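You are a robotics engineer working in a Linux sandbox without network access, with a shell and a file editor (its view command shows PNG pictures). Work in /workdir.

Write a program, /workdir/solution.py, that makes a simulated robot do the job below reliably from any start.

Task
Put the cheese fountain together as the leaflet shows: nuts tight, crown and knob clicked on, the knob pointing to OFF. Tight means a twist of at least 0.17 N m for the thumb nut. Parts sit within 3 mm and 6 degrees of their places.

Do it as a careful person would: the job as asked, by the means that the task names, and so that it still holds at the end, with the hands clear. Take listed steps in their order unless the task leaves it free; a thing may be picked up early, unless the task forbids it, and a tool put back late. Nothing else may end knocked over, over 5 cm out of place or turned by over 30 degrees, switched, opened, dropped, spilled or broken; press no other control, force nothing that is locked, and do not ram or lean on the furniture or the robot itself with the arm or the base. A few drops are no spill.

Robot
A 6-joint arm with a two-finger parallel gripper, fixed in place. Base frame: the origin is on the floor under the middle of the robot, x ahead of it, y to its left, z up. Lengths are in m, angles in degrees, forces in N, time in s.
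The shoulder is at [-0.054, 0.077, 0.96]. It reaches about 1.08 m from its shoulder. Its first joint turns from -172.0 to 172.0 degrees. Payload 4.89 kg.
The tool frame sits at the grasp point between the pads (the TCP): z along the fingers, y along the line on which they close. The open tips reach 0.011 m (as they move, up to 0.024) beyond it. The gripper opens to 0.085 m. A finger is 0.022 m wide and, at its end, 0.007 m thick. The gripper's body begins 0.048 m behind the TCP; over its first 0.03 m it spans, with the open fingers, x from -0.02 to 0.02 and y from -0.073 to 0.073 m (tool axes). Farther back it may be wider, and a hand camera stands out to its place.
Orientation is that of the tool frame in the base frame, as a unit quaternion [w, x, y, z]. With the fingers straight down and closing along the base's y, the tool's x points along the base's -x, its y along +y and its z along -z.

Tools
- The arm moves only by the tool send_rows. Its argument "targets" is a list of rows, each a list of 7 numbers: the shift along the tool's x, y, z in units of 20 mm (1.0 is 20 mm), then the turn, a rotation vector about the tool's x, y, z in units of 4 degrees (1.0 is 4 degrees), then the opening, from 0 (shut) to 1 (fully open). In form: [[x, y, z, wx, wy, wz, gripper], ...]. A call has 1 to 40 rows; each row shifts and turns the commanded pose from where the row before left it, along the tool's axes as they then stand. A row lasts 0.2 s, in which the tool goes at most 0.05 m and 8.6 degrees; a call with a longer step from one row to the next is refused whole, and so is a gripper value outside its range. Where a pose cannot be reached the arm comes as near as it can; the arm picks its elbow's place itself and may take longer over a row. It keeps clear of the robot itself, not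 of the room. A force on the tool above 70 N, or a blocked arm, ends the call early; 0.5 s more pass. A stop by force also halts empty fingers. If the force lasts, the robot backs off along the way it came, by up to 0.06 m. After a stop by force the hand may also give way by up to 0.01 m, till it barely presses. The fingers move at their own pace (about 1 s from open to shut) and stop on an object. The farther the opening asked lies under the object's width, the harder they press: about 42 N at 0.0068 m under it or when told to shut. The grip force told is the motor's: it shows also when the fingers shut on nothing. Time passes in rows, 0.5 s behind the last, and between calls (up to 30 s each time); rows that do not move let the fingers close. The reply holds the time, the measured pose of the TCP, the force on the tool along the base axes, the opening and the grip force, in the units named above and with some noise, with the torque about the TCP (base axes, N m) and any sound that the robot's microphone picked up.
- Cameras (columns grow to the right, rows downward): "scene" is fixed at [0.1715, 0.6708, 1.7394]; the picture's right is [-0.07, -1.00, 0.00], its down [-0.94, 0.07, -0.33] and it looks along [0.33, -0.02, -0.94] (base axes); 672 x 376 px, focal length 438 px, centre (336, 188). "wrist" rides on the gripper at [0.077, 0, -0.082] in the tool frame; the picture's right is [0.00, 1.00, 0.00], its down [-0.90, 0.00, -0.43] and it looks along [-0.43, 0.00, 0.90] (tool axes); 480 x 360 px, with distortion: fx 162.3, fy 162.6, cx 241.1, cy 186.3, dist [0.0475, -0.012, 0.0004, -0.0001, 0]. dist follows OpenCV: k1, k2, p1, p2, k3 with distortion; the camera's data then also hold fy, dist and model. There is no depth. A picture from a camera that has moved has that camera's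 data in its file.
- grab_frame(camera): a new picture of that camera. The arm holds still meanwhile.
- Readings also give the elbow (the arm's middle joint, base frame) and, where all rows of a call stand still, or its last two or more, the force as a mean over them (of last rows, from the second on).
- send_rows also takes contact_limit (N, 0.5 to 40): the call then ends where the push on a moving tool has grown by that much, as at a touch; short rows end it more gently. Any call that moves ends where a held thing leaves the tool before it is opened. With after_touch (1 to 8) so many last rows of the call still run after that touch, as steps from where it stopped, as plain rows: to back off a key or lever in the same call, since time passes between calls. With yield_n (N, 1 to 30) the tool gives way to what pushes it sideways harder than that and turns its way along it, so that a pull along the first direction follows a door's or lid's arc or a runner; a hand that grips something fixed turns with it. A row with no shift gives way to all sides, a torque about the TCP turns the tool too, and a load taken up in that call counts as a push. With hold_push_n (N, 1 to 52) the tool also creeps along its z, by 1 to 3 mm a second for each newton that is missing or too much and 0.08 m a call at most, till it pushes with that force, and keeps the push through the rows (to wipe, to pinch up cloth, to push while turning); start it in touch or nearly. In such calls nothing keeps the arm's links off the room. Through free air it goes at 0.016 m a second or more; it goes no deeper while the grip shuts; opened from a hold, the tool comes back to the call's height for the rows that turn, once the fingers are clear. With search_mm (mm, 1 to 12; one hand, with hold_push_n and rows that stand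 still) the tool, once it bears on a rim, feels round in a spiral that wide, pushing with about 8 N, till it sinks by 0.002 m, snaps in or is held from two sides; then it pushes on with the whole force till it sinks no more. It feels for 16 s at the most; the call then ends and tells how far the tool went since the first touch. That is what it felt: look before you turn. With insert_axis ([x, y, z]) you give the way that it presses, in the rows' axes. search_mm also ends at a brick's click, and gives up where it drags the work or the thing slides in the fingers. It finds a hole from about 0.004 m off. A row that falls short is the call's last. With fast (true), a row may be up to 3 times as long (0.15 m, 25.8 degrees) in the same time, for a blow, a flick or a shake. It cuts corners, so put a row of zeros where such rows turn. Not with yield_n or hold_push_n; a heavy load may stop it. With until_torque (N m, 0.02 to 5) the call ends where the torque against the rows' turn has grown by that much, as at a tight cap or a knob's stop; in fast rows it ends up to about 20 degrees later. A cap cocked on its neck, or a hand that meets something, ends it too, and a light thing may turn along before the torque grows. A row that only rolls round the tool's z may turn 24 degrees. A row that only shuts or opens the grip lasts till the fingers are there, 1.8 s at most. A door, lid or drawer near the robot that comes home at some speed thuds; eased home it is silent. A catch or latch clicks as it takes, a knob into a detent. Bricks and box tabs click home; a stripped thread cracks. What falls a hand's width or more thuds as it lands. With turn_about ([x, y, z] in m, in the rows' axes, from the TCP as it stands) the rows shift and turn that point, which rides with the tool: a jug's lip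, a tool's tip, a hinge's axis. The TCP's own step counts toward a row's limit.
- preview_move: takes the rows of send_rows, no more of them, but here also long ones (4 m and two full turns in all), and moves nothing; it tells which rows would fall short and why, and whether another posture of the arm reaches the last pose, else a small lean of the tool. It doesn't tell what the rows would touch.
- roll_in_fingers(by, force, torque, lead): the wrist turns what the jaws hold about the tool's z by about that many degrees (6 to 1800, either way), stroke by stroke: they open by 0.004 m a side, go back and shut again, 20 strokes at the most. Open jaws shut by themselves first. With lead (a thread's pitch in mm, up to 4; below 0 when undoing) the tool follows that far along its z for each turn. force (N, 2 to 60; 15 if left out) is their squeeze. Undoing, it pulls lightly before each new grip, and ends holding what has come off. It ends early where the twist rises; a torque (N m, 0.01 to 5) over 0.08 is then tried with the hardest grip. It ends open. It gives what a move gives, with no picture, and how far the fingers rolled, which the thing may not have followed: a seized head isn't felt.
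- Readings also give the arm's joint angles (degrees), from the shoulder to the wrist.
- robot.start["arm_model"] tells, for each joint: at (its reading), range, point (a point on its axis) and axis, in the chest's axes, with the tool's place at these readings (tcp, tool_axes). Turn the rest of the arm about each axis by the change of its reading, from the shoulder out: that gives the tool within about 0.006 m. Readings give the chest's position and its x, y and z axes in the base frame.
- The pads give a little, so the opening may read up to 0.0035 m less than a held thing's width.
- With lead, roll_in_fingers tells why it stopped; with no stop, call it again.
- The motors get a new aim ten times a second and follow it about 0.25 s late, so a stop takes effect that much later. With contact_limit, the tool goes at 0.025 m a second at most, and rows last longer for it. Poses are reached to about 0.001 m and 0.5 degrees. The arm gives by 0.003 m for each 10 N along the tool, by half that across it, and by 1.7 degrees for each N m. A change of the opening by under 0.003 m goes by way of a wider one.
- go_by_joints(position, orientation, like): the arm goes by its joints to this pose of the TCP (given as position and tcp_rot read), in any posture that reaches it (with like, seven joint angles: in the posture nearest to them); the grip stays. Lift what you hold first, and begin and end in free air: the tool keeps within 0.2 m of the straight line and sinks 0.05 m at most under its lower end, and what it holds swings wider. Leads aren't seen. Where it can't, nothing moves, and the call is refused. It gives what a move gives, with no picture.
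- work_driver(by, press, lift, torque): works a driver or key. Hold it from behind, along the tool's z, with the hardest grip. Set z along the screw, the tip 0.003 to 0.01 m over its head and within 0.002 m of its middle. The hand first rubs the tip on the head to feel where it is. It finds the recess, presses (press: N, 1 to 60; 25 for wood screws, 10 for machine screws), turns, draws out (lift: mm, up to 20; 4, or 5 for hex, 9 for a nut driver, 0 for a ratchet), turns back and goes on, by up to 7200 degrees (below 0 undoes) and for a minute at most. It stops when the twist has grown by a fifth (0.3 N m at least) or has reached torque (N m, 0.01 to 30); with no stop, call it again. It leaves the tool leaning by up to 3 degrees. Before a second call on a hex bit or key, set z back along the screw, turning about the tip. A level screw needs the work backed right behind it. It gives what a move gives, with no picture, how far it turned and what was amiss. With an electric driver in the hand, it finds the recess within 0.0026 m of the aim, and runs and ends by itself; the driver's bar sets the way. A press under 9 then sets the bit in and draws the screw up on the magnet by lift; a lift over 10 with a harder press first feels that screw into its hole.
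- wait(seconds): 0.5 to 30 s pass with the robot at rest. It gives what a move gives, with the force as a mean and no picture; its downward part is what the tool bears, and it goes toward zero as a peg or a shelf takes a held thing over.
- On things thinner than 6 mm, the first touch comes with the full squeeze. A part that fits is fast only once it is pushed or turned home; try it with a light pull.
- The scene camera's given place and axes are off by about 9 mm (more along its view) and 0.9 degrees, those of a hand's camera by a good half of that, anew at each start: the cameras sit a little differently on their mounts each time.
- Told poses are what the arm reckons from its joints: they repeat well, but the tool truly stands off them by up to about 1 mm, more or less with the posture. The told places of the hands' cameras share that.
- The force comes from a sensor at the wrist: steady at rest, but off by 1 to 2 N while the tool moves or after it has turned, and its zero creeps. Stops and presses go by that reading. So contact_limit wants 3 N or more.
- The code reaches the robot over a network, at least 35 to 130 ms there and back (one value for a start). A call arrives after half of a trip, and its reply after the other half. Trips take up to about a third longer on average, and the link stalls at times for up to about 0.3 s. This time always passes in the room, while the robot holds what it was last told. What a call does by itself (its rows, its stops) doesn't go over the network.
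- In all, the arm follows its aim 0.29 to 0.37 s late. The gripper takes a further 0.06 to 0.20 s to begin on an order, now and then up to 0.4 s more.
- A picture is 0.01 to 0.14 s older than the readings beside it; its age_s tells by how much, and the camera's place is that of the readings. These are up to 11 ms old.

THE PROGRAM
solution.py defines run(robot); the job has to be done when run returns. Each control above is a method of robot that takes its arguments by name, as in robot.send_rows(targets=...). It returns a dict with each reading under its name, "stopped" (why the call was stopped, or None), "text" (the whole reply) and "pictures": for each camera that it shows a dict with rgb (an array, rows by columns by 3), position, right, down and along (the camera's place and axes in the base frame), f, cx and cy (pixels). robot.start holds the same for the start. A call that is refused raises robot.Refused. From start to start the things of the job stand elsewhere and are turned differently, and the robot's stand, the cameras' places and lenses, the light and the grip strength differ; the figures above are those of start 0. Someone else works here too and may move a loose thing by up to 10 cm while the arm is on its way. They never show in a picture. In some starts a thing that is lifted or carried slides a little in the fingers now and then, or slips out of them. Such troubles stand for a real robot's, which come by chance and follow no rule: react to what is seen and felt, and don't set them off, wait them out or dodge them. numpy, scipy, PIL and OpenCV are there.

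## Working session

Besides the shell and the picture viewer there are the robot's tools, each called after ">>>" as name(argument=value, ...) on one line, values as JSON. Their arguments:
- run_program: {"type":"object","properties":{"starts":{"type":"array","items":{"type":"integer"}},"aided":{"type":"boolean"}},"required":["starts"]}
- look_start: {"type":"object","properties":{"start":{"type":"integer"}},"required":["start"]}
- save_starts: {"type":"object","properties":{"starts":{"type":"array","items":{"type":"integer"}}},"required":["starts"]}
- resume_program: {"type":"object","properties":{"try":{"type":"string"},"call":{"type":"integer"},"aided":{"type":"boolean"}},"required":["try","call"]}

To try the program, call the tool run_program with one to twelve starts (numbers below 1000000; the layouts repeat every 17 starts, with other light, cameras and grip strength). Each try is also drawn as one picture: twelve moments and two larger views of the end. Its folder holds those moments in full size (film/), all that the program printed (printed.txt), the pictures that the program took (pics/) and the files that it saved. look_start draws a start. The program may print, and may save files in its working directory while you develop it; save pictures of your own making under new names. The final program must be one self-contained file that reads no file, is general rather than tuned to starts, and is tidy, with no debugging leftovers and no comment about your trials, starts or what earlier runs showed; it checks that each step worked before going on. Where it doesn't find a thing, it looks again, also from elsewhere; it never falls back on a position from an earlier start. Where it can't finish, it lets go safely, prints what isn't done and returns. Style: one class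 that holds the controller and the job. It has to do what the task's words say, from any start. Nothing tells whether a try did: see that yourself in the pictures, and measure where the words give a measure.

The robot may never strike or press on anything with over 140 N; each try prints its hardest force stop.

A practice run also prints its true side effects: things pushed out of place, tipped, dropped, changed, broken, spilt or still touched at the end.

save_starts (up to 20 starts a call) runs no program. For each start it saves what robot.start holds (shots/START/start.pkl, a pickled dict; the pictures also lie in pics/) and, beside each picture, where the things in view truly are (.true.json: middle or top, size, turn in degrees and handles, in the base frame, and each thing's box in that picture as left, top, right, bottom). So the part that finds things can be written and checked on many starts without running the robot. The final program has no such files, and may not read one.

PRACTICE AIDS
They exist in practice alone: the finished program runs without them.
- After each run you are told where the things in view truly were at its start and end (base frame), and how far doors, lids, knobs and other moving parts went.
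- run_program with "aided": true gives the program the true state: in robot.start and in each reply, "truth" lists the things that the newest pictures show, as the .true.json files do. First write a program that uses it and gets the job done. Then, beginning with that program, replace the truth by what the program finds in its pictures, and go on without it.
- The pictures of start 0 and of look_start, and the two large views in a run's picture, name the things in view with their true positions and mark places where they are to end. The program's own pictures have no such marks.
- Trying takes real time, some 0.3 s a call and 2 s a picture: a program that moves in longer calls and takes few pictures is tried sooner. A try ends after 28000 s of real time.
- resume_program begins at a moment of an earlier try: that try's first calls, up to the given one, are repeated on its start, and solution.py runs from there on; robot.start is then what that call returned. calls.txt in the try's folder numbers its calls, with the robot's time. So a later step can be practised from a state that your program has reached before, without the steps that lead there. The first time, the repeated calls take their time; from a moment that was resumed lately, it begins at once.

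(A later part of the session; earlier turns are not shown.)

```bash
cd /workdir/dev && cat p5_room.py p4_arm.py
```

```text
# ---------------------------------------------------------------- room to move

def line_gaps(points, starts, ends):
    run, toward = ends - starts, points[:, None] - starts
    share = np.clip((toward * run).sum(2) / (run * run).sum(1), 0, 1)
    return np.linalg.norm(toward - share[..., None] * run, axis=2).min(1)


def gaps(form, at, balls):
    """Distance of each ball from the surface of a placed shape; only a lower bound where it is far."""
    local = (balls[:, :3] - at.place) @ at.axes
    result = np.linalg.norm(local - form.middle, axis=1) - form.size
    near = result - balls[:, 3] < 0.05
    exact = [line_gaps(np.c_[np.hypot(*(local[near] - body.at)[:, :2].T), local[near, 2]],
                       body.profile[:-1], body.profile[1:]) for body in form.lathes]
    if len(form.faces):
        exact.append((local[near] @ form.faces[:, :3].T + form.faces[:, 3]).max(1))
    result[near] = np.min(exact, 0)
    return result - balls[:, 3]


def room_gaps(room, balls):
    """Distance of each ball from the table and from whatever may stand round the kit's work area."""
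    ahead, left, height = ((balls[:, :3] - room.place) @ room.axes).T
    beyond = [(0.29 - ahead, 0.28), (0.335 - left, 0.18), (left + 0.41, 0.08)]
    return np.min([height] + [np.maximum(inside, height - top) for inside, top in beyond], 0) - balls[:, 3]


def small_balls(points):
    return np.c_[points, np.full(len(points), MM)]


# ---------------------------------------------------------------- holds

RELEASE_HEIGHT = 0.004


def grip(width, gap, across, level, pitches, rise=40):
    """How to hold an upright part: its width, the free gap at each finger, where its axis leaves the pads'
    end (along the tool's x) and how high over its foot (all in mm), and the pitches that suit, best first."""
    return SimpleNamespace(width=width * MM, opening=min(FULL_OPENING, (width + 2 * gap) * MM), level=level * MM,
                           point=np.array([across * MM, 0, tip_depth(width * MM)]), pitches=pitches, rise=rise * MM)


GRIPS = {
    "auger": grip(26.6, 12, 10, 128, (35, 45), 68),
    "tower": grip(36.4, 10, 10, 139, (45, 52, 58), 50),
    "nut": grip(23.6, 7, 3, 8, (35, 28)),
    "large tier": grip(55, 7, 11, 27.3, (47, 42)),
    "medium tier": grip(50, 7, 11, 23.3, (44, 38)),
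    "small tier": grip(45, 7, 11, 20, (35, 28)),
    "crown": grip(57, 7, 5, 12, (25, 18)),
    "bearing": grip(15.2, 6, 3, 22, (22, 15)),
    "knob": grip(29.2, 6, 1, 5, (12, 6)),
}

# Where a part can be pinched however it lies: distance from its axis, height and width in mm,
# and the slope of the wall there.
PINCHES = {
    "auger": [(0, 80, 26.6, 0), (0, 120, 26.6, 0)],
    "tower": [(0, 82, 46, 0), (0, 118, 41, 0), (0, 152, 36.4, 0)],
    "nut": [(0, 15.2, 23.6, 0)],
    "large tier": [(0, 33, 55, 0), (60, 7, 2.5, 44)],
    "medium tier": [(0, 29, 50, 0), (47, 7, 2.5, 40)],
    "small tier": [(0, 26, 45, 0), (37.5, 6, 2.5, 33)],
    "crown": [(0, 5, 44.4, 0), (0, 24, 57, 0)],
    "bearing": [(0, 10, 34.6, 0), (0, 25, 15.2, 0)],
    "knob": [(0, 9, 29.2, 0)],
}


def hold(name, yaw, pitch):
    """A hold on an upright part: the tool's pose in the part's axes, the width and the opening,
    and, in the tool's axes, the place of the pads and the way back off the part."""
    how, axes = GRIPS[kind_of(name)], hand_axes(yaw, pitch)
    return SimpleNamespace(place=how.level * UP - axes @ how.point, axes=axes, width=how.width, opening=how.opening,
                           pads=how.point + 0.008 * axes[2], back=how.rise * axes[2])


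def pinch_holds(name):
    """Holds on a part from all sides in which the hand touches it with the pads alone."""
    for (radius, height, width, slope), across in product(PINCHES[kind_of(name)], (0, -7, 7)):
        pads = np.array([across * MM, 0, tip_depth(width * MM) - 4 * MM])
        balls = np.vstack([hand_balls(width * MM), hand_balls((width + 14) * MM)])
        for flip, pitch in product((0, 180) if radius else (0,), range(-180, 180, 6)):
            axes = turn([slope, 0, 0]) @ hand_axes(flip, pitch)
            one = SimpleNamespace(place=np.array([0, radius, height]) * MM - axes @ pads, axes=axes, width=width * MM,
                                  opening=(width + 14) * MM, pads=pads, back=-0.045 * UP)
            if gaps(shape_of(name), pose(np.zeros(3)), placed(balls, one)).min() > (-2.5 if radius else -1) * MM:
                yield one


def turned_hold(one, yaw):
    return SimpleNamespace(**{**vars(one), **vars(swung(one, yaw * UP, np.zeros(3)))})


def leaning(one, tilt):
    """Axes of a part that leans by a tilt so as to raise the hand that holds it."""
    return turn(tilt * heading(bearing_of(one.axes[:, 2]) + 90))


def least_tilt(name, one):
    """How near to upright a part in a hold can be set down before the hand meets the table."""
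    balls = hand_balls(one.opening)
    for tilt in range(0, 181, 5):
        tool = joined(resting(shape_of(name), leaning(one, tilt), RELEASE_HEIGHT * UP), one)
        if tilt_of(tool) > 94 and np.all(placed(balls, tool)[:, 2] > balls[:, 3] + 0.003 - 0.06 * np.minimum(balls[:, 2], 0)):
            return tilt
    return 180


# ---------------------------------------------------------------- ways for the hand

def hand_yaw(tool):
    """The hand's yaw, counted on through the range of the last joint."""
    middle = bearing_of(tool.place - ARM_AXIS) - 10
    return middle + wrap(yaw_of(tool) - middle)


def within_reach(tool):
    """The pose, drawn toward the robot as far as the arm's length calls for."""
    inward = -heading(bearing_of(tool.place - ARM_AXIS))
    for _ in range(40):
        if arm_posture(tool).spare > 0.012:
            break
        tool = shifted(tool, 0.01 * inward)
    return tool


def turn_points(start, end):
    """A half-way point where a large turn of the hand could otherwise take the wrong way round."""
    change = hand_yaw(end) - hand_yaw(start)
    if abs(change) < 120:
        return []
    return [within_reach(pose((start.place + end.place) / 2, turn(change / 2 * UP) @ start.axes))]


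def nearest_on(path, at):
    """The pose along a path that is nearest to a given one."""
    def change(a, b):
        return np.r_[b.place - a.place, 0.002 * turn_vector(b.axes @ a.axes.T)]

    options = []
    for start, end in zip(path, path[1:]):
        run = change(start, end)
        run *= np.clip(change(start, at) @ run / (run @ run + 1e-15), 0, 1)
        options.append(pose(start.place + run[:3], turn(run[3:] / 0.002) @ start.axes))
    return min(options, key=lambda one: np.linalg.norm(change(one, at)))


# ---------------------------------------------------------------- knowing parts in pictures

def least_score(kind):
    return {"tower": 0.28, "auger": 0.22, "auger on its rest": 0.5}.get(kind, 0.36)


def looks_right(kind, at, views):
    red, green, _ = contrast(shape(SHAPES[kind].lathes[0]), at, views)
    return at.score > least_score(kind) and (kind == "cup" or (red - green > 0.25) == (kind in RED_PARTS))


def with_spin(name, at, views):
    """A part's pose, turned about its axis as its pointer or its flight shows."""
    if name == "auger":
        return best_turn(SHAPES[name], at, views, range(0, 360, 10))
    return with_pointer(at, views) if name == "knob" else at


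def unexplained_spots(views, known, room, size):
    """Places on the table where the pictures show corners or curves that belong to no known thing."""
    spots = carried_by(room, grid(0.45, 0.005))
    side = round(len(spots) ** 0.5)
    total, count = np.zeros(len(spots)), np.full(len(spots), 0.7)
    for view in views:
        free = view.clear.copy()
        for form, at in known:
            cv2.fillConvexPoly(free, cv2.convexHull(project(view, carried_by(at, form.skin)).astype(np.int32)), 0)
        free = cv2.erode(free, np.ones((5, 5)))
        grain = grain_map(view, 0.5) * free[..., None]
        blur = min(0.6 * size, 0.025) * view.focal[0] / (view.place - room.place)[2]
        sums = cv2.GaussianBlur(np.dstack([grain, np.linalg.norm(grain, axis=2), free]), (0, 0), blur)
        curved = (sums[..., 2] - np.linalg.norm(sums[..., :2], axis=2)) / (sums[..., 3] + 0.2)
        pixels = project(view, spots + 0.015 * UP).reshape(side, side, 2)
        total += sample(np.sqrt(np.abs(curved)) * free, pixels).ravel()
        count += sample(free, pixels).ravel()
    scores, best = total / count * (room_gaps(room, small_balls(spots + 0.03 * UP)) > -0.02), []
    for _ in range(6):
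        best.append(spots[scores.argmax()])
        scores[np.linalg.norm(spots - best[-1], axis=1) < 0.045] = 0
    return best


def settled(name, at, views, others):
    """A part's pose fitted freely, and set truly upright if it is nearly so."""
    form, spin = shape_of(name), 8 * (len(shape_of(name).lines) > 0)
    at = fit(form, at, views, (2, 2, 2, 8, 8, spin), others, about=pose(middle_of(form, at), at.axes))
    if tilt_of(at) < UPRIGHT:
        level = fit(form, pose(at.place, turn(yaw_of(at) * UP)), views, (2, 2, 1, 0, 0, spin), others)
        at = level if level.score > at.score - 0.04 else at
    return at


def lying_near(name, spot, views, others):
    """The best match for a part that lies in any way near a spot."""
    form, tile, guesses = shape_of(name), grid(0.027, 0.003), []
    for axes in ways_to_lie(name):
        at = resting(form, axes, spot)
        scores = sweep(form, at, views, tile, 1.2, others)
        guesses.append((scores.max(), shifted(at, tile[scores.argmax()])))
    guesses = guesses[:1] + sorted(guesses, key=lambda guess: -guess[0])[:8]
    return best_of(settled(name, at, views, others) for _, at in guesses)


# ---------------------------------------------------------------- the hand and the arm

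FULL_OPENING = 0.085
ARM_AXIS = np.array([0.06, 0.0, 0.96])
ARM_LENGTH = 0.817


def hand_axes(yaw, pitch):
    """Tool axes with the fingers tipped from straight down by pitch toward yaw, the camera behind them."""
    return turn([0, 0, yaw]) @ turn([0, 180 - pitch, 0])


def tip_depth(width):
    """How far the finger tips reach beyond the TCP at an opening."""
    return np.sqrt(0.057 ** 2 - (width / 2 - 0.0054) ** 2) - 0.0326


def chain(start, end, radius, count):
    return np.c_[np.linspace(start, end, count), np.full(count, radius)]


@lru_cache(maxsize=32)
def hand_balls(width):
    """Balls (x, y, z, radius) that cover the hand, in the tool's axes."""
    y, tip = width / 2 / MM, tip_depth(width) / MM
    quarter = np.vstack([
        chain((7.5, y + 3.5, tip - 3.5), (7.5, y + 3.5, tip - 35), 3.8, 7),
        chain((2, y + 3.5, tip - 3.5), (2, y + 3.5, tip - 8), 3.8, 2),
        chain((1, y + 7.5, tip - 13), (4, y + 8, tip - 43), 7.5, 5),
        chain((9, y + 8, tip - 43), (12, 13, -77), 7, 7),
        chain((7, y + 21, tip - 49), (7, 61, -74 - y / 4), 7, 7),
        chain((3, 53, -78), (3, 40, -83), 10, 2),
        chain((0, 8, -62), (0, 28, -82), 14, 3),
        chain((24, 6, -111), (15, 19, -111), 14, 2)])
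    middle = np.vstack([
        chain((0, 0, -130), (0, 0, -270), 39, 6),
        chain((45, 0, -114), (70, 0, -102), 7, 3),
        chain((82, -5, -95), (82, 5, -95), 18, 2),
        chain((-44, -6, -91), (-44, 6, -91), 16, 2),
        chain((-44, -6, -105), (-44, 6, -105), 16, 2)])
    return np.vstack([quarter * [a, b, 1, 1] for a in (-1, 1) for b in (-1, 1)] + [middle]) * MM


def placed(balls, at):
    return np.c_[carried_by(at, balls[:, :3]), balls[:, 3]]


def arm_posture(tool):
    """For a pose of the tool: spare reach, the last joint's angle, and how the wrist's links lie."""
    wrist = tool.place - 0.2417 * tool.axes[:, 2] - ARM_AXIS
    offset = np.degrees(np.arcsin(min(1.0, 0.134 / np.hypot(*wrist[:2]))))
    left = heading(bearing_of(wrist) - offset + 90)
    link = unit(np.cross(tool.axes[:, 2], left))
    span = wrist - 0.1 * link - 0.134 * left
    return SimpleNamespace(spare=ARM_LENGTH - np.linalg.norm(span), span=span, left=left, link=link,
                           roll=np.degrees(np.arctan2(link @ tool.axes[:, 1], -link @ tool.axes[:, 0])))


def arm_balls(tool):
    """Balls that cover the wrist and the near half of the forearm."""
    arm = arm_posture(tool)
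    end = ARM_AXIS + arm.span
    corner = end + 0.134 * arm.left
    bend = np.sqrt(max(ARM_LENGTH ** 2 - arm.span @ arm.span, 0)) / 2
    elbow = ARM_AXIS + 0.53 * arm.span + bend * unit(np.cross(arm.span, arm.left))
    return np.vstack([chain(corner - 0.02 * arm.link, corner + 0.06 * arm.link, 0.043, 3),
                      chain(corner - 0.05 * arm.left, corner - 0.15 * arm.left, 0.05, 3),
                      chain(end, (end + elbow) / 2, 0.042, 5)])


def reachable(tool, margin=1.0):
    arm = arm_posture(tool)
    return arm.spare > 0.008 * margin and abs(arm.roll) < 172 - 4 * margin and abs(tool.axes[:, 2] @ arm.left) < 0.94


def mask_hand(view, tool, width, margin):
    """Marks the pixels of a hand-camera picture that the hand itself covers."""
    height, across = view.rgb.shape[:2]
    pixels = np.dstack(np.meshgrid(np.arange(1, across, 3), np.arange(1, height, 3)))
    rays = unit(camera_rays(view, pixels) @ view.axes.T)
    balls = hand_balls(width)
    balls = placed(balls[balls[:, 0] < 0.04], tool)
    toward = balls[:, :3] - view.place
    limit = np.sqrt((toward ** 2).sum(1) - (balls[:, 3] + margin) ** 2)
    clear = np.all(rays @ toward.T < limit, axis=1).reshape(pixels.shape[:2])
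    view.clear = cv2.resize(clear.astype(np.float32), (across, height))


def line_poses(start, end, step, angle=7.0):
    """Poses along a straight move that speeds up and slows down gently."""
    swing = turn_vector(end.axes @ start.axes.T)
    need = max(np.linalg.norm(end.place - start.place) / step, np.linalg.norm(swing) / angle)
    pace = np.ones(1) if need < 0.34 else np.r_[0.33, 0.67, np.ones(max(0, int(need) - 1)), 0.67, 0.33]
    return [pose(start.place + share * (end.place - start.place), turn(share * swing) @ start.axes)
            for share in np.cumsum(pace) / pace.sum()]


# ---------------------------------------------------------------- calibration of the hand camera

def feature_tracks(views):
    """Marks that several pictures share: picture number, mark number and pixel of each sighting."""
    finder = cv2.SIFT_create(contrastThreshold=0.02, enable_precise_upscale=True)
    pixels, looks, rays = [], [], []
    for view in views:
        grey = cv2.cvtColor(view.rgb, cv2.COLOR_RGB2GRAY)
        marks, look = finder.detectAndCompute(grey, (view.clear > 0.99).astype(np.uint8))
        small = [mark.size < 8 for mark in marks]
        pixels.append(np.array([mark.pt for mark in marks])[small])
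        looks.append(np.sqrt(look / look.sum(1, keepdims=True))[small])
        rays.append(unit(camera_rays(view, pixels[-1]) @ view.axes.T))
    first = np.cumsum([0] + [len(one) for one in pixels])
    pairs = []
    for i, view in enumerate(views):
        for j in range(i):
            unlike = 1 - looks[i] @ looks[j].T
            own, partner = np.arange(len(unlike)), unlike.argmin(1)
            best, second = np.sort(unlike, 1)[:, :2].T
            base, normal = view.place - views[j].place, np.cross(rays[i], rays[j][partner])
            good = (unlike.argmin(0)[partner] == own) & (best < 0.65 * second)
            good &= np.abs(normal @ base) < 0.02 * (np.linalg.norm(normal, axis=1) + np.linalg.norm(base))
            pairs += zip(own[good] + first[i], partner[good] + first[j])
    links = coo_matrix((np.ones(len(pairs)), np.array(pairs).T), (first[-1], first[-1]))
    mark = connected_components(links, directed=False)[1]
    keep = np.bincount(mark)[mark] >= 3
    return np.repeat(np.arange(len(views)), np.diff(first))[keep], mark[keep], np.vstack(pixels)[keep]


def calibrate(views):
    """The camera's offset on its mount that makes the rays of shared marks meet."""
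    number, mark, pixels = feature_tracks(views)
    seen = camera_rays(views[0], pixels)
    told_axes = np.array([view.told_axes for view in views])
    told_places = np.array([view.told_place for view in views])

    def misses(correction):
        axes = (told_axes @ turn(correction[3:]))[number]
        eyes = (told_places + told_axes @ correction[:3] * MM)[number]
        rays = unit(np.einsum("nij,nj->ni", axes, seen))
        weight = np.ones(len(rays))
        for _ in range(2):
            across = (np.eye(3) - rays[:, :, None] * rays[:, None]) * weight[:, None, None]
            left, right = np.zeros((mark.max() + 1, 3, 3)), np.zeros((mark.max() + 1, 3, 1))
            np.add.at(left, mark, across)
            np.add.at(right, mark, across @ eyes[:, :, None])
            toward = np.linalg.solve(left + 1e-9 * np.eye(3), right)[mark, :, 0] - eyes
            weight = 1 / (toward ** 2).sum(1)
        local = np.einsum("nji,nj->ni", axes, toward)
        return (views[0].focal * (local[:, :2] / np.maximum(local[:, 2:], 0.03) - seen[:, :2])).ravel()

    result = np.zeros(6)
    for limit in (6.0, 2.0, 1.0, 0.8, 0.8):
        mark = np.unique(mark, return_inverse=True)[1]
        result = least_squares(misses, result, loss="cauchy", f_scale=limit / 3, max_nfev=15).x
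        keep = np.linalg.norm(misses(result).reshape(-1, 2), axis=1) < limit
        keep &= np.bincount(mark, keep)[mark] >= 3
        number, mark, seen = number[keep], mark[keep], seen[keep]
    return result
```

```bash
cd /workdir/dev && sed -n 258,392p p6_job.py; cat p3_parts.py
```

```text
        """Pictures of a part from three sides, as near as there is room for."""
        self.things[name], views = at, []
        middle, balls = middle_of(shape_of(name), at), hand_balls(FULL_OPENING)
        try:
            for yaw in bearing_of(middle - ARM_AXIS) + np.array([-110, 0, 100]):
                tools = [pose(middle + (up + shape_of(name).size) * UP - 0.015 * heading(yaw), hand_axes(yaw, 8))
                         for up in np.arange(0.04, 0.3, 0.02)]
                free = [tool for tool, room in zip(tools, self.clearance(tools, balls)) if room > 0.03 and reachable(tool)]
                if free:
                    self.travel(free[0])
                    views.append(self.look())
        finally:
            del self.things[name]
        return views

    def confirm(self, name, views):
        """Measures a loose part anew and tells whether it is still there."""
        at, looks, others = self.things[name], kind_of(name), self.others(name)
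        if name == "auger" and "rest" in self.things and np.linalg.norm(at.place - self.things["rest"].place) < 0.015:
            looks, others = "auger on its rest", self.others(name, "rest")
        lean = 2 * (tilt_of(at) > UPRIGHT)
        slack = (3, 3, 0.3 + lean, lean, lean, 3 * (name == "tower"))
        at = fit(SHAPES[looks], at, views, slack, others)
        seen = at.score > min(0.27, 0.75 * least_score(looks))
        if seen:
            self.things[name] = with_spin(name, at, views)
        return seen

    # ------------------------------------------------------------ measuring

    def see_held(self, view):
        """Measures how the part sits in the fingers, and whether it has slid or swung in them."""
        form, first, spin = shape_of(self.held), self.part(), float(len(shape_of(self.held).lines) > 0)
        about = pose(carried_by(self.tool, self.hold.pads), turn(yaw_of(self.tool) * UP))
        steady = fit(form, first, [view], (0.5, 0.3, 0.5, 0.3, 1.5, spin), about=about)
        shifts, guesses = grid(0.012, 0.0015)[:, [0, 2, 1]] @ self.tool.axes.T, []
        for angle in np.linspace(-36, 36, 13 if form.size < 0.05 else 37):
            at = swung(first, angle * self.tool.axes[:, 1], about.place)
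            scores = sweep(form, at, [view], shifts, 1.0)
            guesses.append((scores.max(), shifted(at, shifts[scores.argmax()])))
        guesses.sort(key=lambda guess: -guess[0])
        slid = best_of(fit(form, at, [view], (2, 0.3, 2, 0.3, 3, spin), about=about) for _, at in guesses[:4])
        self.in_hand = seen_from(self.tool, slid if slid.score > steady.score + 0.08 else steady)

    def see_fountain(self, views, radius=0.02):
        """Measures the base anew, with all that is on it; tells whether it was seen clearly."""
        form, old, slack = assembly(self.done), self.things["base"], (1.5, 1.5, 0.1, 0, 0, 0.7)
        others = self.others("base", *self.done)
        at = fit(form, old, views, slack, others)
        if at.score < 0.4:
            guess = best_turn(form, search(form, old, views, radius, 2)[0], views, range(-10, 11, 2))
            moved = fit(form, guess, views, slack, others)
            at = moved if moved.score > max(at.score + 0.05, 0.3) else at
        if at.score > 0.25:
            self.set_base(at)
        return at.score > 0.25

    def set_base(self, at):
        self.things["base"] = at
        self.things.update({name: self.seat_of(name) for name in self.done})

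    def seat_of(self, name):
        return joined(self.things["base"], pose(SEATS[name].offset))

    def see_work(self, name, views):
        """Adds a picture and measures the held part and its seat, going by the tower for those that sit round it."""
        views.append(self.look())
        self.see_held(views[-1])
        seen = self.see_fountain(views)
        if seen and "tier" in name:
            old = self.things["tower"]
            new = fit(SHAPES["tower"], old, views, (0.5, 0.5, 0, 0, 0, 0), self.others("tower"))
            self.set_base(shifted(self.things["base"], new.place - old.place))
        return seen

    # ------------------------------------------------------------ picking up and putting down

    def part(self):
        return joined(self.tool, self.in_hand)

    def tool_at(self, at):
        """The tool's pose that puts the held part at a pose."""
        return joined(at, seen_from(self.in_hand, pose(np.zeros(3))))

    def merit(self, name, tool, one, back=None):
        """How well a pose of the tool suits a hold on a part, and the way back from it; -inf where there is no room."""
        path = [joined(tool, pose(share * (one.back if back is None else back))) for share in np.linspace(0, 1, 4)]
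        if not (reachable(path[0]) and reachable(path[-1])):
            return -np.inf
        room = self.clearance(path, np.vstack([hand_balls(one.opening), hand_balls(one.width)]), name).min() / MM
        aside = abs(wrap(yaw_of(tool) - bearing_of(tool.place - ARM_AXIS)))
        return min(room - 8, 0) + min(room - 20, 0) / 6 - (aside / 60) ** 2 if room > 2 else -np.inf

    def holds(self, name, at, rise):
        """The merit of each hold (yaw against the part, pitch) on an upright part that there is room for."""
        merits = {}
        for yaw, (rank, pitch) in product(range(0, 360, 6), enumerate(GRIPS[kind_of(name)].pitches)):
            one = hold(name, yaw, pitch)
            merits[yaw, pitch] = self.merit(name, joined(at, one), one, rise * one.axes[2]) - rank
        return {key: merit for key, merit in merits.items() if merit > -np.inf}

    def plan_grasp(self, name):
        """The best hold, if any, and by how much the part has to be turned on the table before it can go to its seat."""
        at = self.things[name]
        here = self.holds(name, at, GRIPS[kind_of(name)].rise) if tilt_of(at) < UPRIGHT else {}
        plans = [(merit, key, 0) for key, merit in here.items()]
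        if name in PERIODS and here:
            there, period = self.holds(name, self.seat_of(name), SEATS[name].entry + APPROACH), PERIODS[name]

            def onward(spin):
                return [(merit + there[turned, pitch], (yaw, pitch), 0) for (yaw, pitch), merit in here.items()
                        for turned in range((yaw - spin) % period, 360, period) if (turned, pitch) in there]

            plans, balls = onward(0), small_balls(SHAPES[name].skin)
            for spin in range(-120, 121, 12):
                after = onward(spin)
                if after and self.gaps(placed(balls, spun(at, spin)), name).min() > 0.006:
                    plans += [(merit + here[(yaw + spin) % 360, pitch] + max(after)[0] - 1, (yaw, pitch), spin)
                              for (yaw, pitch), merit in here.items() if ((yaw + spin) % 360, pitch) in here]
        if not plans:
            return None, 0
        _, key, spin = max(plans)
        return hold(name, *key), spin

    def free_spots(self, name):
        """The places on the table round the fountain that have most room."""
        spots = carried_by(self.room, np.array(box(np.arange(-0.17, 0.1, 0.02), np.arange(-0.28, 0.25, 0.02), [0])))
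        room, best = self.gaps(small_balls(spots + 0.02 * UP), name), []
        for _ in range(6):
            best.append(spots[room.argmax()])
            room[np.linalg.norm(spots - best[-1], axis=1) < 0.07] = -1
        return best

    def plan_setting_down(self, name, one, least):
        """A free place for a part in a hold, as near to upright as the hand can get it; None if there is none."""


# ---------------------------------------------------------------- the kit

TABLE_HEIGHT = 0.74
REST_HEIGHT = 9 * MM
BOWL_RADIUS = 109 * MM
BOWL_FLOOR = 71.5 * MM
UPRIGHT = 6
THREAD_LEAD = 1 * MM
THREAD_LENGTH = 6 * MM


def tier_shape(skirt, waist, collar, foot, top):
    profile = [(skirt, 0), waist, (collar, foot), (collar, top), (collar - 4.1, top), (collar - 4.1, top - 15)]
    return shape(lathe(profile, (0, 2, 3, 4, 5), (0, 1, 2)))


def box(*ranges):
    return [(x, y, z) for x in ranges[0] for y in ranges[1] for z in ranges[2]]


FLIGHT = [13.9 * heading(360 / 14 * height) + height * UP for height in np.arange(34, 152.5, 0.7)]
BOARD = [(0, 210, 4), (150.5, 210, 264.5), (150.5, -210, 264.5), (0, -210, 4), (0, 210, 4)]

SHAPES = {
    "base": shape(
        lathe([(0, 70.6), (85.9, 70.7), (107.9, 98.6), (108.7, 95.6), (89, 66.5), (79.5, 66.4), (86.6, 0)],
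              (1, 2, 3), (3, 5)),
        lathe([(3.95, 70.7), (3.95, 88.7), (2.2, 90.7)], (0, 2), (0,)),
        *[lathe([(2.9, 70.7), (2.9, 83.5), (1.6, 85.5)], (0, 2), (0,), (0, side * 56)) for side in (-1, 1)],
        lathe([(2.5, 38.6), (2.5, 50), (0, 50)], (1,), (0,), (-132.2, 0)),
        lines=[[(-95, 34.6, 38.6), (-156.7, 34.6, 38.6), (-156.7, 34.6, 3.3), (-156.7, -34.6, 3.3),
                (-156.7, -34.6, 38.6), (-95, -34.6, 38.6)]],
        block=box((-156.7, -80), (-34.6, 34.6), (0, 38.6))),
    "auger": shape(lathe([(13.7, 0), (13.7, 25.5), (12, 26), (12, 142), (5.6, 148), (5.6, 156.2), (2.85, 156.2),
                          (2.85, 178), (1.4, 181), (0, 181)], (0, 5, 8), (0, 6, 7)), lines=[FLIGHT]),
    "auger on its rest": shape(lathe([(27.5, -9), (27.7, -3), (13.7, -2.9), (13.7, 0), (13.7, 25.5), (13, 153),
                                      (3, 156), (3, 181)], (0, 1, 3), (0, 3))),
    "rest": shape(lathe([(27.5, 0), (27.7, 8), (4, 9), (4, 30)])),
    "tower": shape(
        lathe([(25.5, 3.3), (25.5, 63.7), (23, 63.7), (23, 101.3), (20.5, 101.3), (20.5, 135), (18.2, 135),
               (18.2, 168.1), (14.1, 168.1), (14.1, 0)], (0, 1, 3, 5, 7, 8), (0, 2, 4, 6)),
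        *[lathe([(3.5, 0), (3.5, 3.3)], (1,), (), (0, side * 56)) for side in (-1, 1)],
        lines=[[(27, 70, 3.3), (27, -70, 3.3), (-27, -70, 3.3), (-27, 70, 3.3), (27, 70, 3.3)]],
        block=box((-27, 27), (-70, 70), (0, 3.3))),
    "nut": shape(lathe([(6.8, 0), (6.8, 8.3), (12.3, 8.3), (12.3, 22.1), (2.9, 22.1), (2.9, 0)],
                       (0, 2, 3, 4), (0, 2))),
    "large tier": tier_shape(67.7, (51.7, 16.7), 27.5, 25.8, 37.3),
    "medium tier": tier_shape(53.8, (42.5, 13.6), 25, 21.8, 33.3),
    "small tier": tier_shape(42, (35.5, 10.3), 22.5, 18.5, 30),
    "crown": shape(lathe([(22.2, 0), (22.2, 12), (28.5, 26.3), (25.7, 26.6), (19.3, 13.4), (14, 13.4), (14, 11.4)],
                         (0, 2, 3, 4, 5), (0, 1))),
    "bearing": shape(lathe([(12, 0), (12, 8.6), (17.3, 8.6), (17.3, 11.4), (7.6, 11.4), (7.6, 34.1), (3.3, 34.1),
                            (3.3, 0)], (0, 2, 3, 5, 6), (0, 2, 4))),
    "knob": shape(lathe([(14.4, 0), (14.8, 16.8), (0, 17)], (0, 1), (0,))),
    "cup": shape(lathe([(18.8, 0), (25.3, 66), (0, 68)], (0, 1), (0,))),
    "leaflet": shape(lines=[BOARD], block=BOARD + box((0, 193), (-210, 210), (0,))),
}


def seat(offset, mouth, entry=None):
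    """Where a part belongs on the base, and how far above that place its close fit begins
    and it first overlaps the fountain (mm)."""
    return SimpleNamespace(offset=np.array(offset) * MM, mouth=mouth * MM, entry=(entry or mouth) * MM)


SEATS = {
    "auger": seat((0, 0, 69.8), 21),
    "tower": seat((0, 0, 69.8), 17, 178),
    "nut 1": seat((0, -56, 73), 13),
    "nut 2": seat((0, 56, 73), 13),
    "large tier": seat((0, 0, 110.5), 38, 140),
    "medium tier": seat((0, 0, 152.2), 34, 98),
    "small tier": seat((0, 0, 189), 33, 61),
    "crown": seat((0, 0, 227.6), 11, 24),
    "bearing": seat((0, 0, 233.3), 18),
    "knob": seat((-133.7, 0, 40.2), 10),
}
PERIODS = {"tower": 180, "knob": 360}
SNAP_FITS = ("crown", "knob")
RED_PARTS = ("bearing", "knob")

# The tilts at which a part lies when it has fallen over, each with a turn about its own axis.
FALLEN = {
    "auger": [(90, 0), (90, 120), (90, 240)],
    "tower": [(93, 0), (107, 90)],
    "nut": [(56, 0), (90, 0), (180, 0)],
    "large tier": [(135, 0), (180, 0)],
    "medium tier": [(128, 0), (180, 0)],
    "small tier": [(118, 0), (180, 0)],
    "crown": [(77, 0), (180, 0)],
    "bearing": [(58, 0), (113, 0), (180, 0)],
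    "knob": [(90, 0), (180, 0)],
}


def kind_of(name):
    return name.rstrip("0123456789 ")


def shape_of(name):
    return SHAPES[kind_of(name)]


def footprint(name):
    """The radius that the round body of a thing takes up on the table."""
    return max(radius for radius, height in shape_of(name).lathes[0].profile if height < 0.04)


def assembly(names):
    """The base with these parts on their seats, as one shape."""
    lathes, lines = list(SHAPES["base"].lathes), list(SHAPES["base"].lines / MM)
    for name in names:
        x, y, z = SEATS[name].offset / MM
        lathes += [lathe(body.profile / MM + [0, z], body.rings, body.sides, body.at[:2] / MM + [x, y])
                   for body in shape_of(name).lathes]
        if name == "tower":
            lines += list(SHAPES[name].lines / MM + [x, y, z])
    form = shape(*lathes, lines=lines)
    form.faces = SHAPES["base"].faces
    return form


def resting(form, axes, spot):
    """The pose of a shape with these axes that has its middle over a spot and its lowest point level with it."""
    return pose(spot - axes @ form.middle * [1, 1, 0] - (form.skin @ axes[2]).min() * UP, axes)


def ways_to_lie(name):
    """The axes in which a part can come to rest on a level surface."""
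    for tilt, spin in [(0, 0), *FALLEN[kind_of(name)]]:
        step = np.degrees(0.007 / shape_of(name).size) if tilt % 180 or name in ("auger", "tower") else 360
        for yaw in np.arange(0, 360, step):
            yield turn(yaw * UP) @ turn([0, tilt, 0]) @ turn(spin * UP)
```

```bash
cd /workdir/dev && cat p1_vision.py p2_edges.py
```

```text
"""Puts the cheese fountain together in the order of its leaflet.

Lengths are in metres and angles in degrees. Parts are found by fitting the edges of
their known shapes to pictures; the hand camera is calibrated anew in every run.
"""
import re
from functools import lru_cache
from itertools import product
from types import SimpleNamespace

import cv2
import numpy as np
from scipy.ndimage import gaussian_filter1d
from scipy.optimize import least_squares
from scipy.sparse import coo_matrix
from scipy.sparse.csgraph import connected_components
from scipy.spatial import ConvexHull
from scipy.spatial.transform import Rotation

MM = 0.001
UP = np.array([0.0, 0.0, 1.0])


# ---------------------------------------------------------------- geometry

def unit(v):
    return v / (np.linalg.norm(v, axis=-1, keepdims=True) + 1e-12)


def turn(vector):
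    """Rotation matrix of a rotation vector."""
    return Rotation.from_rotvec(vector, degrees=True).as_matrix()


def turn_vector(matrix):
    return Rotation.from_matrix(matrix).as_rotvec(degrees=True)


def heading(yaw):
    return np.array([np.cos(np.radians(yaw)), np.sin(np.radians(yaw)), 0.0])


def spokes(count):
    angles = np.linspace(0, 2 * np.pi, count, endpoint=False)
    return np.c_[np.cos(angles), np.sin(angles), np.zeros(count)]


def bearing_of(vector):
    return float(np.degrees(np.arctan2(vector[1], vector[0])))


def wrap(angle, period=360.0):
    return (angle + period / 2) % period - period / 2


def pose(place, axes=np.eye(3)):
    return SimpleNamespace(place=np.array(place, float), axes=axes)


def shifted(at, by):
    return pose(at.place + by, at.axes)


def swung(at, vector, pivot):
    return pose(pivot + turn(vector) @ (at.place - pivot), turn(vector) @ at.axes)


def spun(at, angle):
    """A pose turned about its own z."""
    return pose(at.place, at.axes @ turn(angle * UP))


def joined(frame, at):
    """A pose that is given in a frame, in that frame's own surroundings."""
    return pose(frame.place + frame.axes @ at.place, frame.axes @ at.axes)


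def carried_by(frame, points):
    return frame.place + points @ frame.axes.T


def seen_from(frame, at):
    return pose((at.place - frame.place) @ frame.axes, frame.axes.T @ at.axes)


def tilt_of(at):
    return float(np.degrees(np.arccos(np.clip(at.axes[2, 2], -1, 1))))


def yaw_of(at):
    return bearing_of(at.axes[:, 1]) - 90


# ---------------------------------------------------------------- pictures

def make_view(picture, correction=np.zeros(6)):
    """A picture with its camera, moved by a correction (mm and degrees, camera axes)."""
    axes = np.array([picture["right"], picture["down"], picture["along"]], float).T
    axes = Rotation.from_matrix(axes).as_matrix()
    rgb = np.ascontiguousarray(picture["rgb"], np.uint8)
    view = SimpleNamespace(
        rgb=rgb, told_place=np.array(picture["position"], float), told_axes=axes,
        focal=np.array([picture["f"], picture.get("fy", picture["f"])], float),
        centre=np.array([picture["cx"], picture["cy"]], float) - 0.5,
        dist=np.array(picture.get("dist", np.zeros(5)), float),
        tone=cv2.GaussianBlur(np.log(rgb.astype(np.float32) + 40), (0, 0), 0.6),
        clear=np.ones(rgb.shape[:2], np.float32), carried=[])
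    correct_view(view, correction)
    return view


def correct_view(view, correction):
    view.place = view.told_place + view.told_axes @ correction[:3] * MM
    view.axes = view.told_axes @ turn(correction[3:])


def project(view, points):
    """Pixels of points; those that the lens cannot show land far outside the picture."""
    local = (points - view.place) @ view.axes
    depth = np.maximum(local[..., 2], 1e-4)
    x, y = local[..., 0] / depth, local[..., 1] / depth
    r2 = np.minimum(x * x + y * y, 4.0)
    k1, k2, p1, p2, k3 = view.dist
    gain = 1 + r2 * (k1 + r2 * (k2 + r2 * k3))
    shear = 2 * (p1 * np.clip(y, -2, 2) + p2 * np.clip(x, -2, 2))
    flat = np.stack([x * (gain + shear) + p2 * r2, y * (gain + shear) + p1 * r2], -1)
    return np.clip(flat * view.focal + view.centre, -9000, 9000)


def camera_rays(view, pixels):
    lens = np.array([[view.focal[0], 0, view.centre[0]], [0, view.focal[1], view.centre[1]], [0, 0, 1]])
    pixels = np.asarray(pixels, float).reshape(-1, 1, 2)
    flat = cv2.undistortPointsIter(pixels, lens, view.dist, None, None, (3, 20, 1e-9))[:, 0]
    return np.c_[flat, np.ones(len(flat))]


def on_level(view, pixels, height):
    rays = camera_rays(view, pixels) @ view.axes.T
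    return view.place + rays * (height - view.place[2]) / rays[:, 2:]


def sample(image, pixels, kind=cv2.INTER_LINEAR):
    """Values of an image at a two-dimensional array of pixels; zero outside it."""
    return cv2.remap(image, pixels.astype(np.float32), None, kind)


# ---------------------------------------------------------------- shapes and their edges

def lathe(profile, rings=(), sides=(), at=(0, 0)):
    """A turned body: (radius, height) corners in mm, and the corners and walls that show as edges."""
    return SimpleNamespace(profile=np.array(profile, float) * MM, rings=rings, sides=sides,
                           at=np.array([*at, 0], float) * MM)


def shape(*lathes, lines=(), block=()):
    """A thing made of turned bodies, straight edges (chains of corners) and a convex block (its corners).

    All is given in mm, from the middle of the foot. The skin is a set of points all over the surface.
    """
    lines = np.reshape([pair for corners in lines for pair in zip(corners, corners[1:])], (-1, 2, 3)) * MM
    skin = [np.linspace(start, end, 1 + int(np.linalg.norm(end - start) / 0.012), False) for start, end in lines]
    for body in lathes:
        for start, end in zip(body.profile, [*body.profile[1:], body.profile[-1]]):
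            for radius, height in np.linspace(start, end, 1 + int(np.linalg.norm(end - start) / 0.02), False):
                skin.append(body.at + radius * spokes(min(24, 4 + int(radius / 0.0015))) + height * UP)
    skin = np.vstack(skin)
    middle = (skin.min(0) + skin.max(0)) / 2
    return SimpleNamespace(lathes=lathes, lines=lines, skin=skin, middle=middle,
                           size=np.linalg.norm(skin - middle, axis=1).max(),
                           faces=ConvexHull(np.array(block) * MM).equations if block else np.zeros((0, 4)))


def middle_of(form, at):
    return carried_by(at, form.middle)


def hidden(form, points, eye):
    """Which points the shape hides from the eye (all in the shape's axes)."""
    sight = eye - points
    rise = np.where(np.abs(sight[:, 2]) < 1e-6, 1e-6, sight[:, 2])
    length = np.linalg.norm(sight, axis=1)
    result = np.zeros(len(points), bool)
    for body in form.lathes:
        for (r0, z0), (r1, z1) in zip(body.profile, body.profile[1:]):
            t0, dt = (z0 - points[:, 2]) / rise, (z1 - z0) / rise
            start = (points - body.at + sight * t0[:, None])[:, :2]
            run = sight[:, :2] * dt[:, None]
            a = (run * run).sum(1) - (r1 - r0) ** 2 + 1e-18
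            b = (start * run).sum(1) - r0 * (r1 - r0)
            square = b * b - a * ((start * start).sum(1) - r0 ** 2)
            for sign in (-1, 1):
                s = (-b + sign * np.sqrt(np.abs(square))) / a
                t = t0 + s * dt
                result |= (square > 0) & (s >= 0) & (s <= 1) & (t * length > MM) & (t < 1)
    if len(form.faces):
        run = sight @ form.faces[:, :3].T + 1e-12
        t = -(points @ form.faces[:, :3].T + form.faces[:, 3] + 0.5 * MM) / run
        result |= np.where(run > 0, t, 1).min(1) > np.where(run < 0, t, 0).max(1)
    return result


def outline(form, eye, step):
    """Points and tangents of the edges that the eye sees (all in the shape's axes)."""
    points, tangents, lines = [np.zeros((0, 3))], [np.zeros((0, 3))], [form.lines]
    for body in form.lathes:
        for radius, height in body.profile[list(body.rings)]:
            ring = spokes(max(8, int(2 * np.pi * radius / step)))
            points.append(body.at + radius * ring + height * UP)
            tangents.append(ring[:, [1, 0, 2]] * [-1, 1, 0])
        toward = eye - body.at
        for wall in body.sides:
            (r0, z0), (r1, z1) = body.profile[wall:wall + 2]
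            cosine = (r0 + (r1 - r0) / (z1 - z0) * (toward[2] - z0)) / np.hypot(*toward[:2])
            for sign in (-1, 1) if abs(cosine) < 1 else ():
                spoke = heading(bearing_of(toward) + sign * np.degrees(np.arccos(cosine)))
                lines.append([[body.at + r0 * spoke + z0 * UP, body.at + r1 * spoke + z1 * UP]])
    starts, ends = np.moveaxis(np.vstack(lines), 1, 0)
    if len(starts):
        runs = ends - starts
        way = np.r_[0, np.cumsum(np.linalg.norm(np.cross(runs, unit(eye - starts - runs / 2)), axis=1))]
        share, line = np.modf(np.interp(np.arange(step / 2, way[-1], step), way, np.arange(len(way))))
        line = np.minimum(line.astype(int), len(runs) - 1)
        points.append(starts[line] + share[:, None] * runs[line])
        tangents.append(unit(runs[line]))
    points, tangents = np.vstack(points), np.vstack(tangents)
    seen = ~hidden(form, points, eye)
    return points[seen], tangents[seen]


def visible_edges(form, at, view, others, spacing):
    """Edge points and tangents of a placed shape that neither other things nor what the hand carries hide."""
    sight = middle_of(form, at) - view.place
    points, tangents = outline(form, seen_from(at, view).place, spacing * np.linalg.norm(sight) / view.focal[0])
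    points, tangents = carried_by(at, points), tangents @ at.axes.T
    for other, where in [*others, *(one for one in view.carried if one[0] is not form)]:
        toward = middle_of(other, where) - view.place
        if np.linalg.norm(toward - sight * np.clip(toward @ sight / (sight @ sight), 0, 1)) < form.size + other.size:
            seen = ~hidden(other, (points - where.place) @ where.axes, seen_from(where, view).place)
            points, tangents = points[seen], tangents[seen]
    return points, tangents


def edges_in_view(form, at, view, others=(), spacing=2.5):
    """Visible edge points of a placed shape, with their pixels and directions in the picture."""
    points, tangents = visible_edges(form, at, view, others, spacing)
    pixels = project(view, points)
    along = unit(project(view, points + 1e-4 * tangents) - pixels)
    keep = np.all((pixels > 4) & (pixels < np.array(view.rgb.shape[1::-1]) - 5), axis=1)
    if keep.any():
        keep &= sample(view.clear, pixels[None])[0] > 0.9
    return points[keep], pixels[keep], along[keep]


def grain_map(view, blur):
    """For each pixel, the doubled angle of its edge as a vector as long as the edge is distinct."""
    cache = view.__dict__.setdefault("grain", {})
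    if blur not in cache:
        tone = cv2.GaussianBlur(view.tone, (0, 0), 0.6)
        gx, gy = cv2.Scharr(tone, -1, 1, 0) / 32, cv2.Scharr(tone, -1, 0, 1) / 32
        power = (gx * gx + gy * gy).mean(2)
        grain = np.dstack([(gy * gy - gx * gx).mean(2), -2 * (gx * gy).mean(2)])
        grain /= (power + 0.3 * cv2.GaussianBlur(power, (0, 0), 1.5) + 0.018 ** 2)[..., None]
        cache[blur] = cv2.GaussianBlur(grain, (0, 0), blur)
    return cache[blur]


def agreement(view, pixels, along, blur):
    """How well the picture's edges at these pixels run in the given directions, from -1 to 1."""
    grain = sample(grain_map(view, blur), pixels)
    x, y = along[..., 0], along[..., 1]
    return grain[..., 0] * (x * x - y * y) + grain[..., 1] * 2 * x * y


def match(form, at, views, others=()):
    """Agreement of a placed shape with the pictures; edges of each direction count alike."""
    total, count = np.zeros(4), np.full(4, 3.0)
    for view in views:
        _, pixels, along = edges_in_view(form, at, view, others)
        if len(pixels):
            group = np.round(np.arctan2(along[:, 1], along[:, 0]) * 4 / np.pi).astype(int) % 4
            total += np.bincount(group, agreement(view, pixels[None], along[None], 0.5)[0], 4)
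            count += np.bincount(group, None, 4)
    return np.mean(total / count)


def edge_profiles(view, pixels, along, offsets):
    """Strength of edges met on short lines across the expected ones."""
    across = along[:, ::-1] * [1, -1]
    line = pixels[:, None] + across[:, None] * offsets[:, None]
    tone = sum(sample(view.tone, line + k * along[:, None], cv2.INTER_CUBIC) for k in (-1.2, 0, 1.2)) / 3
    slope = gaussian_filter1d(tone, 1.2, axis=1, order=1, mode="nearest") / (offsets[1] - offsets[0])
    power = (slope * slope).mean(2)
    inside = sample(view.clear, line) > 0.99
    return power * inside / (gaussian_filter1d(power, 8, axis=1) + 0.012 ** 2), across


def fit(form, at, views, slack, others=(), widths=(2.0, 1.4, 1.0, 0.7, 0.7), about=None):
    """Draws a shape onto the edges near it, in ever narrower bands (pixels).

    slack tells how far it may plausibly shift (mm) and turn, in the frame about (its own if
    left out). The result carries its match as score.
    """
    first, about, drift = at, about or at, np.zeros(6)
    stiffness = 1 / np.maximum(np.array(slack, float), 1e-3) ** 2
    offsets = np.arange(-6, 6.01, 0.25)
    at = pose(at.place, at.axes)
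    for width in widths:
        strengths, levers = [], []
        for view in views:
            points, pixels, along = edges_in_view(form, at, view, others)
            if len(points) < 4:
                continue
            strength, across = edge_profiles(view, pixels, along, offsets)
            moves = [axis * MM for axis in about.axes.T]
            moves += [np.cross(np.radians(axis), points - about.place) for axis in about.axes.T]
            levers.append(np.stack([((project(view, points + 0.1 * move) - pixels) * across).sum(1) * 10
                                    for move in moves], 1))
            strengths.append(strength)
        if not levers:
            break
        strength, lever = np.vstack(strengths), np.vstack(levers)
        change = np.zeros(6)
        for _ in range(15):
            pull = strength * np.exp(-0.5 * ((offsets - (lever @ change)[:, None]) / width) ** 2)
            mass = pull.sum(1) + 1e-9
            weighted = lever.T * mass / (mass + 8 * width)
            change = np.linalg.solve(weighted @ lever + np.diag(stiffness),
                                     weighted @ (pull @ offsets / mass) - stiffness * drift)
        drift = drift + change
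        swing = turn(about.axes @ drift[3:])
        at = pose(about.place + about.axes @ drift[:3] * MM + swing @ (first.place - about.place), swing @ first.axes)
    at.score = match(form, at, views, others)
    return at


def contrast(form, at, views, others=()):
    """How the colour inside a placed shape differs from that round it (logarithms of red, green, blue)."""
    steps = []
    for view in views:
        pixels = edges_in_view(form, at, view, others)[1]
        if len(pixels) > 8:
            inner, outer = (sample(view.tone, (pixels + share * (pixels - pixels.mean(0)))[None])[0]
                            for share in (-0.25, 0.8))
            steps.append(np.median(inner, 0) - np.median(outer, 0))
    return np.median(steps, 0) if steps else np.zeros(3)


def sweep(form, at, views, shifts, blur, others=()):
    """Match of a shape at each of many small shifts from a pose."""
    total, count = np.zeros(len(shifts)), np.full(len(shifts), 8.0)
    for view in views:
        points, tangents = visible_edges(form, at, view, others, 3)
        if len(points) < 4:
            continue
        skip = 1 + len(points) // 110
        points, tangents = points[::skip], tangents[::skip]
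        along = unit(project(view, points + 1e-4 * tangents) - project(view, points))
        pixels = project(view, points + shifts[:, None])
        clear = sample(view.clear, pixels)
        total += (agreement(view, pixels, along, blur) * clear).sum(1)
        count += 0.85 * clear.sum(1) + 0.15 * len(points)
    return total / count


def grid(half, step):
    line = np.arange(-round(half / step), round(half / step) + 1) * step
    return np.array([(x, y, 0.0) for x in line for y in line])


def search(form, at, views, radius, count=6, others=()):
    """The best places for a shape on its level within a radius, each fitted, best first."""
    tile = grid(0.03, 0.003)
    places, scores = [], []
    for middle in grid(radius, 0.063):
        if np.linalg.norm(middle) < radius + 0.03:
            places.append(at.place + middle + tile)
            scores.append(sweep(form, pose(at.place + middle, at.axes), views, tile, 1.2, others))
    places, scores, found = np.vstack(places), np.hstack(scores), []
    for _ in range(count):
        best = places[scores.argmax()]
        scores[np.linalg.norm(places - best, axis=1) < 0.008] = -1
        found.append(fit(form, pose(best, at.axes), views, (5, 5, 0, 0, 0, 0), others, (2.0, 1.2, 0.8)))
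    return sorted(found, key=lambda one: -one.score)


def best_turn(form, at, views, angles, others=()):
    """The pose, turned about its own axis by the angle at which the shape matches best."""
    return max((spun(at, angle) for angle in angles), key=lambda one: match(form, one, views, others))


def best_of(fits):
    return max(fits, key=lambda one: one.score)


def with_pointer(knob, views):
    """The red knob's pose with its x along the white bar on its top."""
    yaws, sides = np.arange(0, 360, 0.5), np.arange(-3.4, 3.5, 0.2)
    ring = spokes(len(yaws))[:, None, None]
    points = ring * np.arange(5.5, 12)[:, None] + np.cross(UP, ring) * sides[:, None, None] + 18.7 * UP
    total = 0
    for view in views:
        pixels = project(view, knob.place + points @ knob.axes.T * MM).reshape(len(yaws), -1, 2)
        green = sample(view.tone, pixels, cv2.INTER_CUBIC)[..., 1].reshape(points.shape[:3]).mean(2)
        ridge = -gaussian_filter1d(green, 5, axis=1, order=2, mode="nearest", truncate=6)
        total += (ridge * (1 - 0.03 * sides ** 2))[:, 10:-10].max(1)
    return pose(knob.place, knob.axes @ turn(yaws[total.argmax()] * UP))
```

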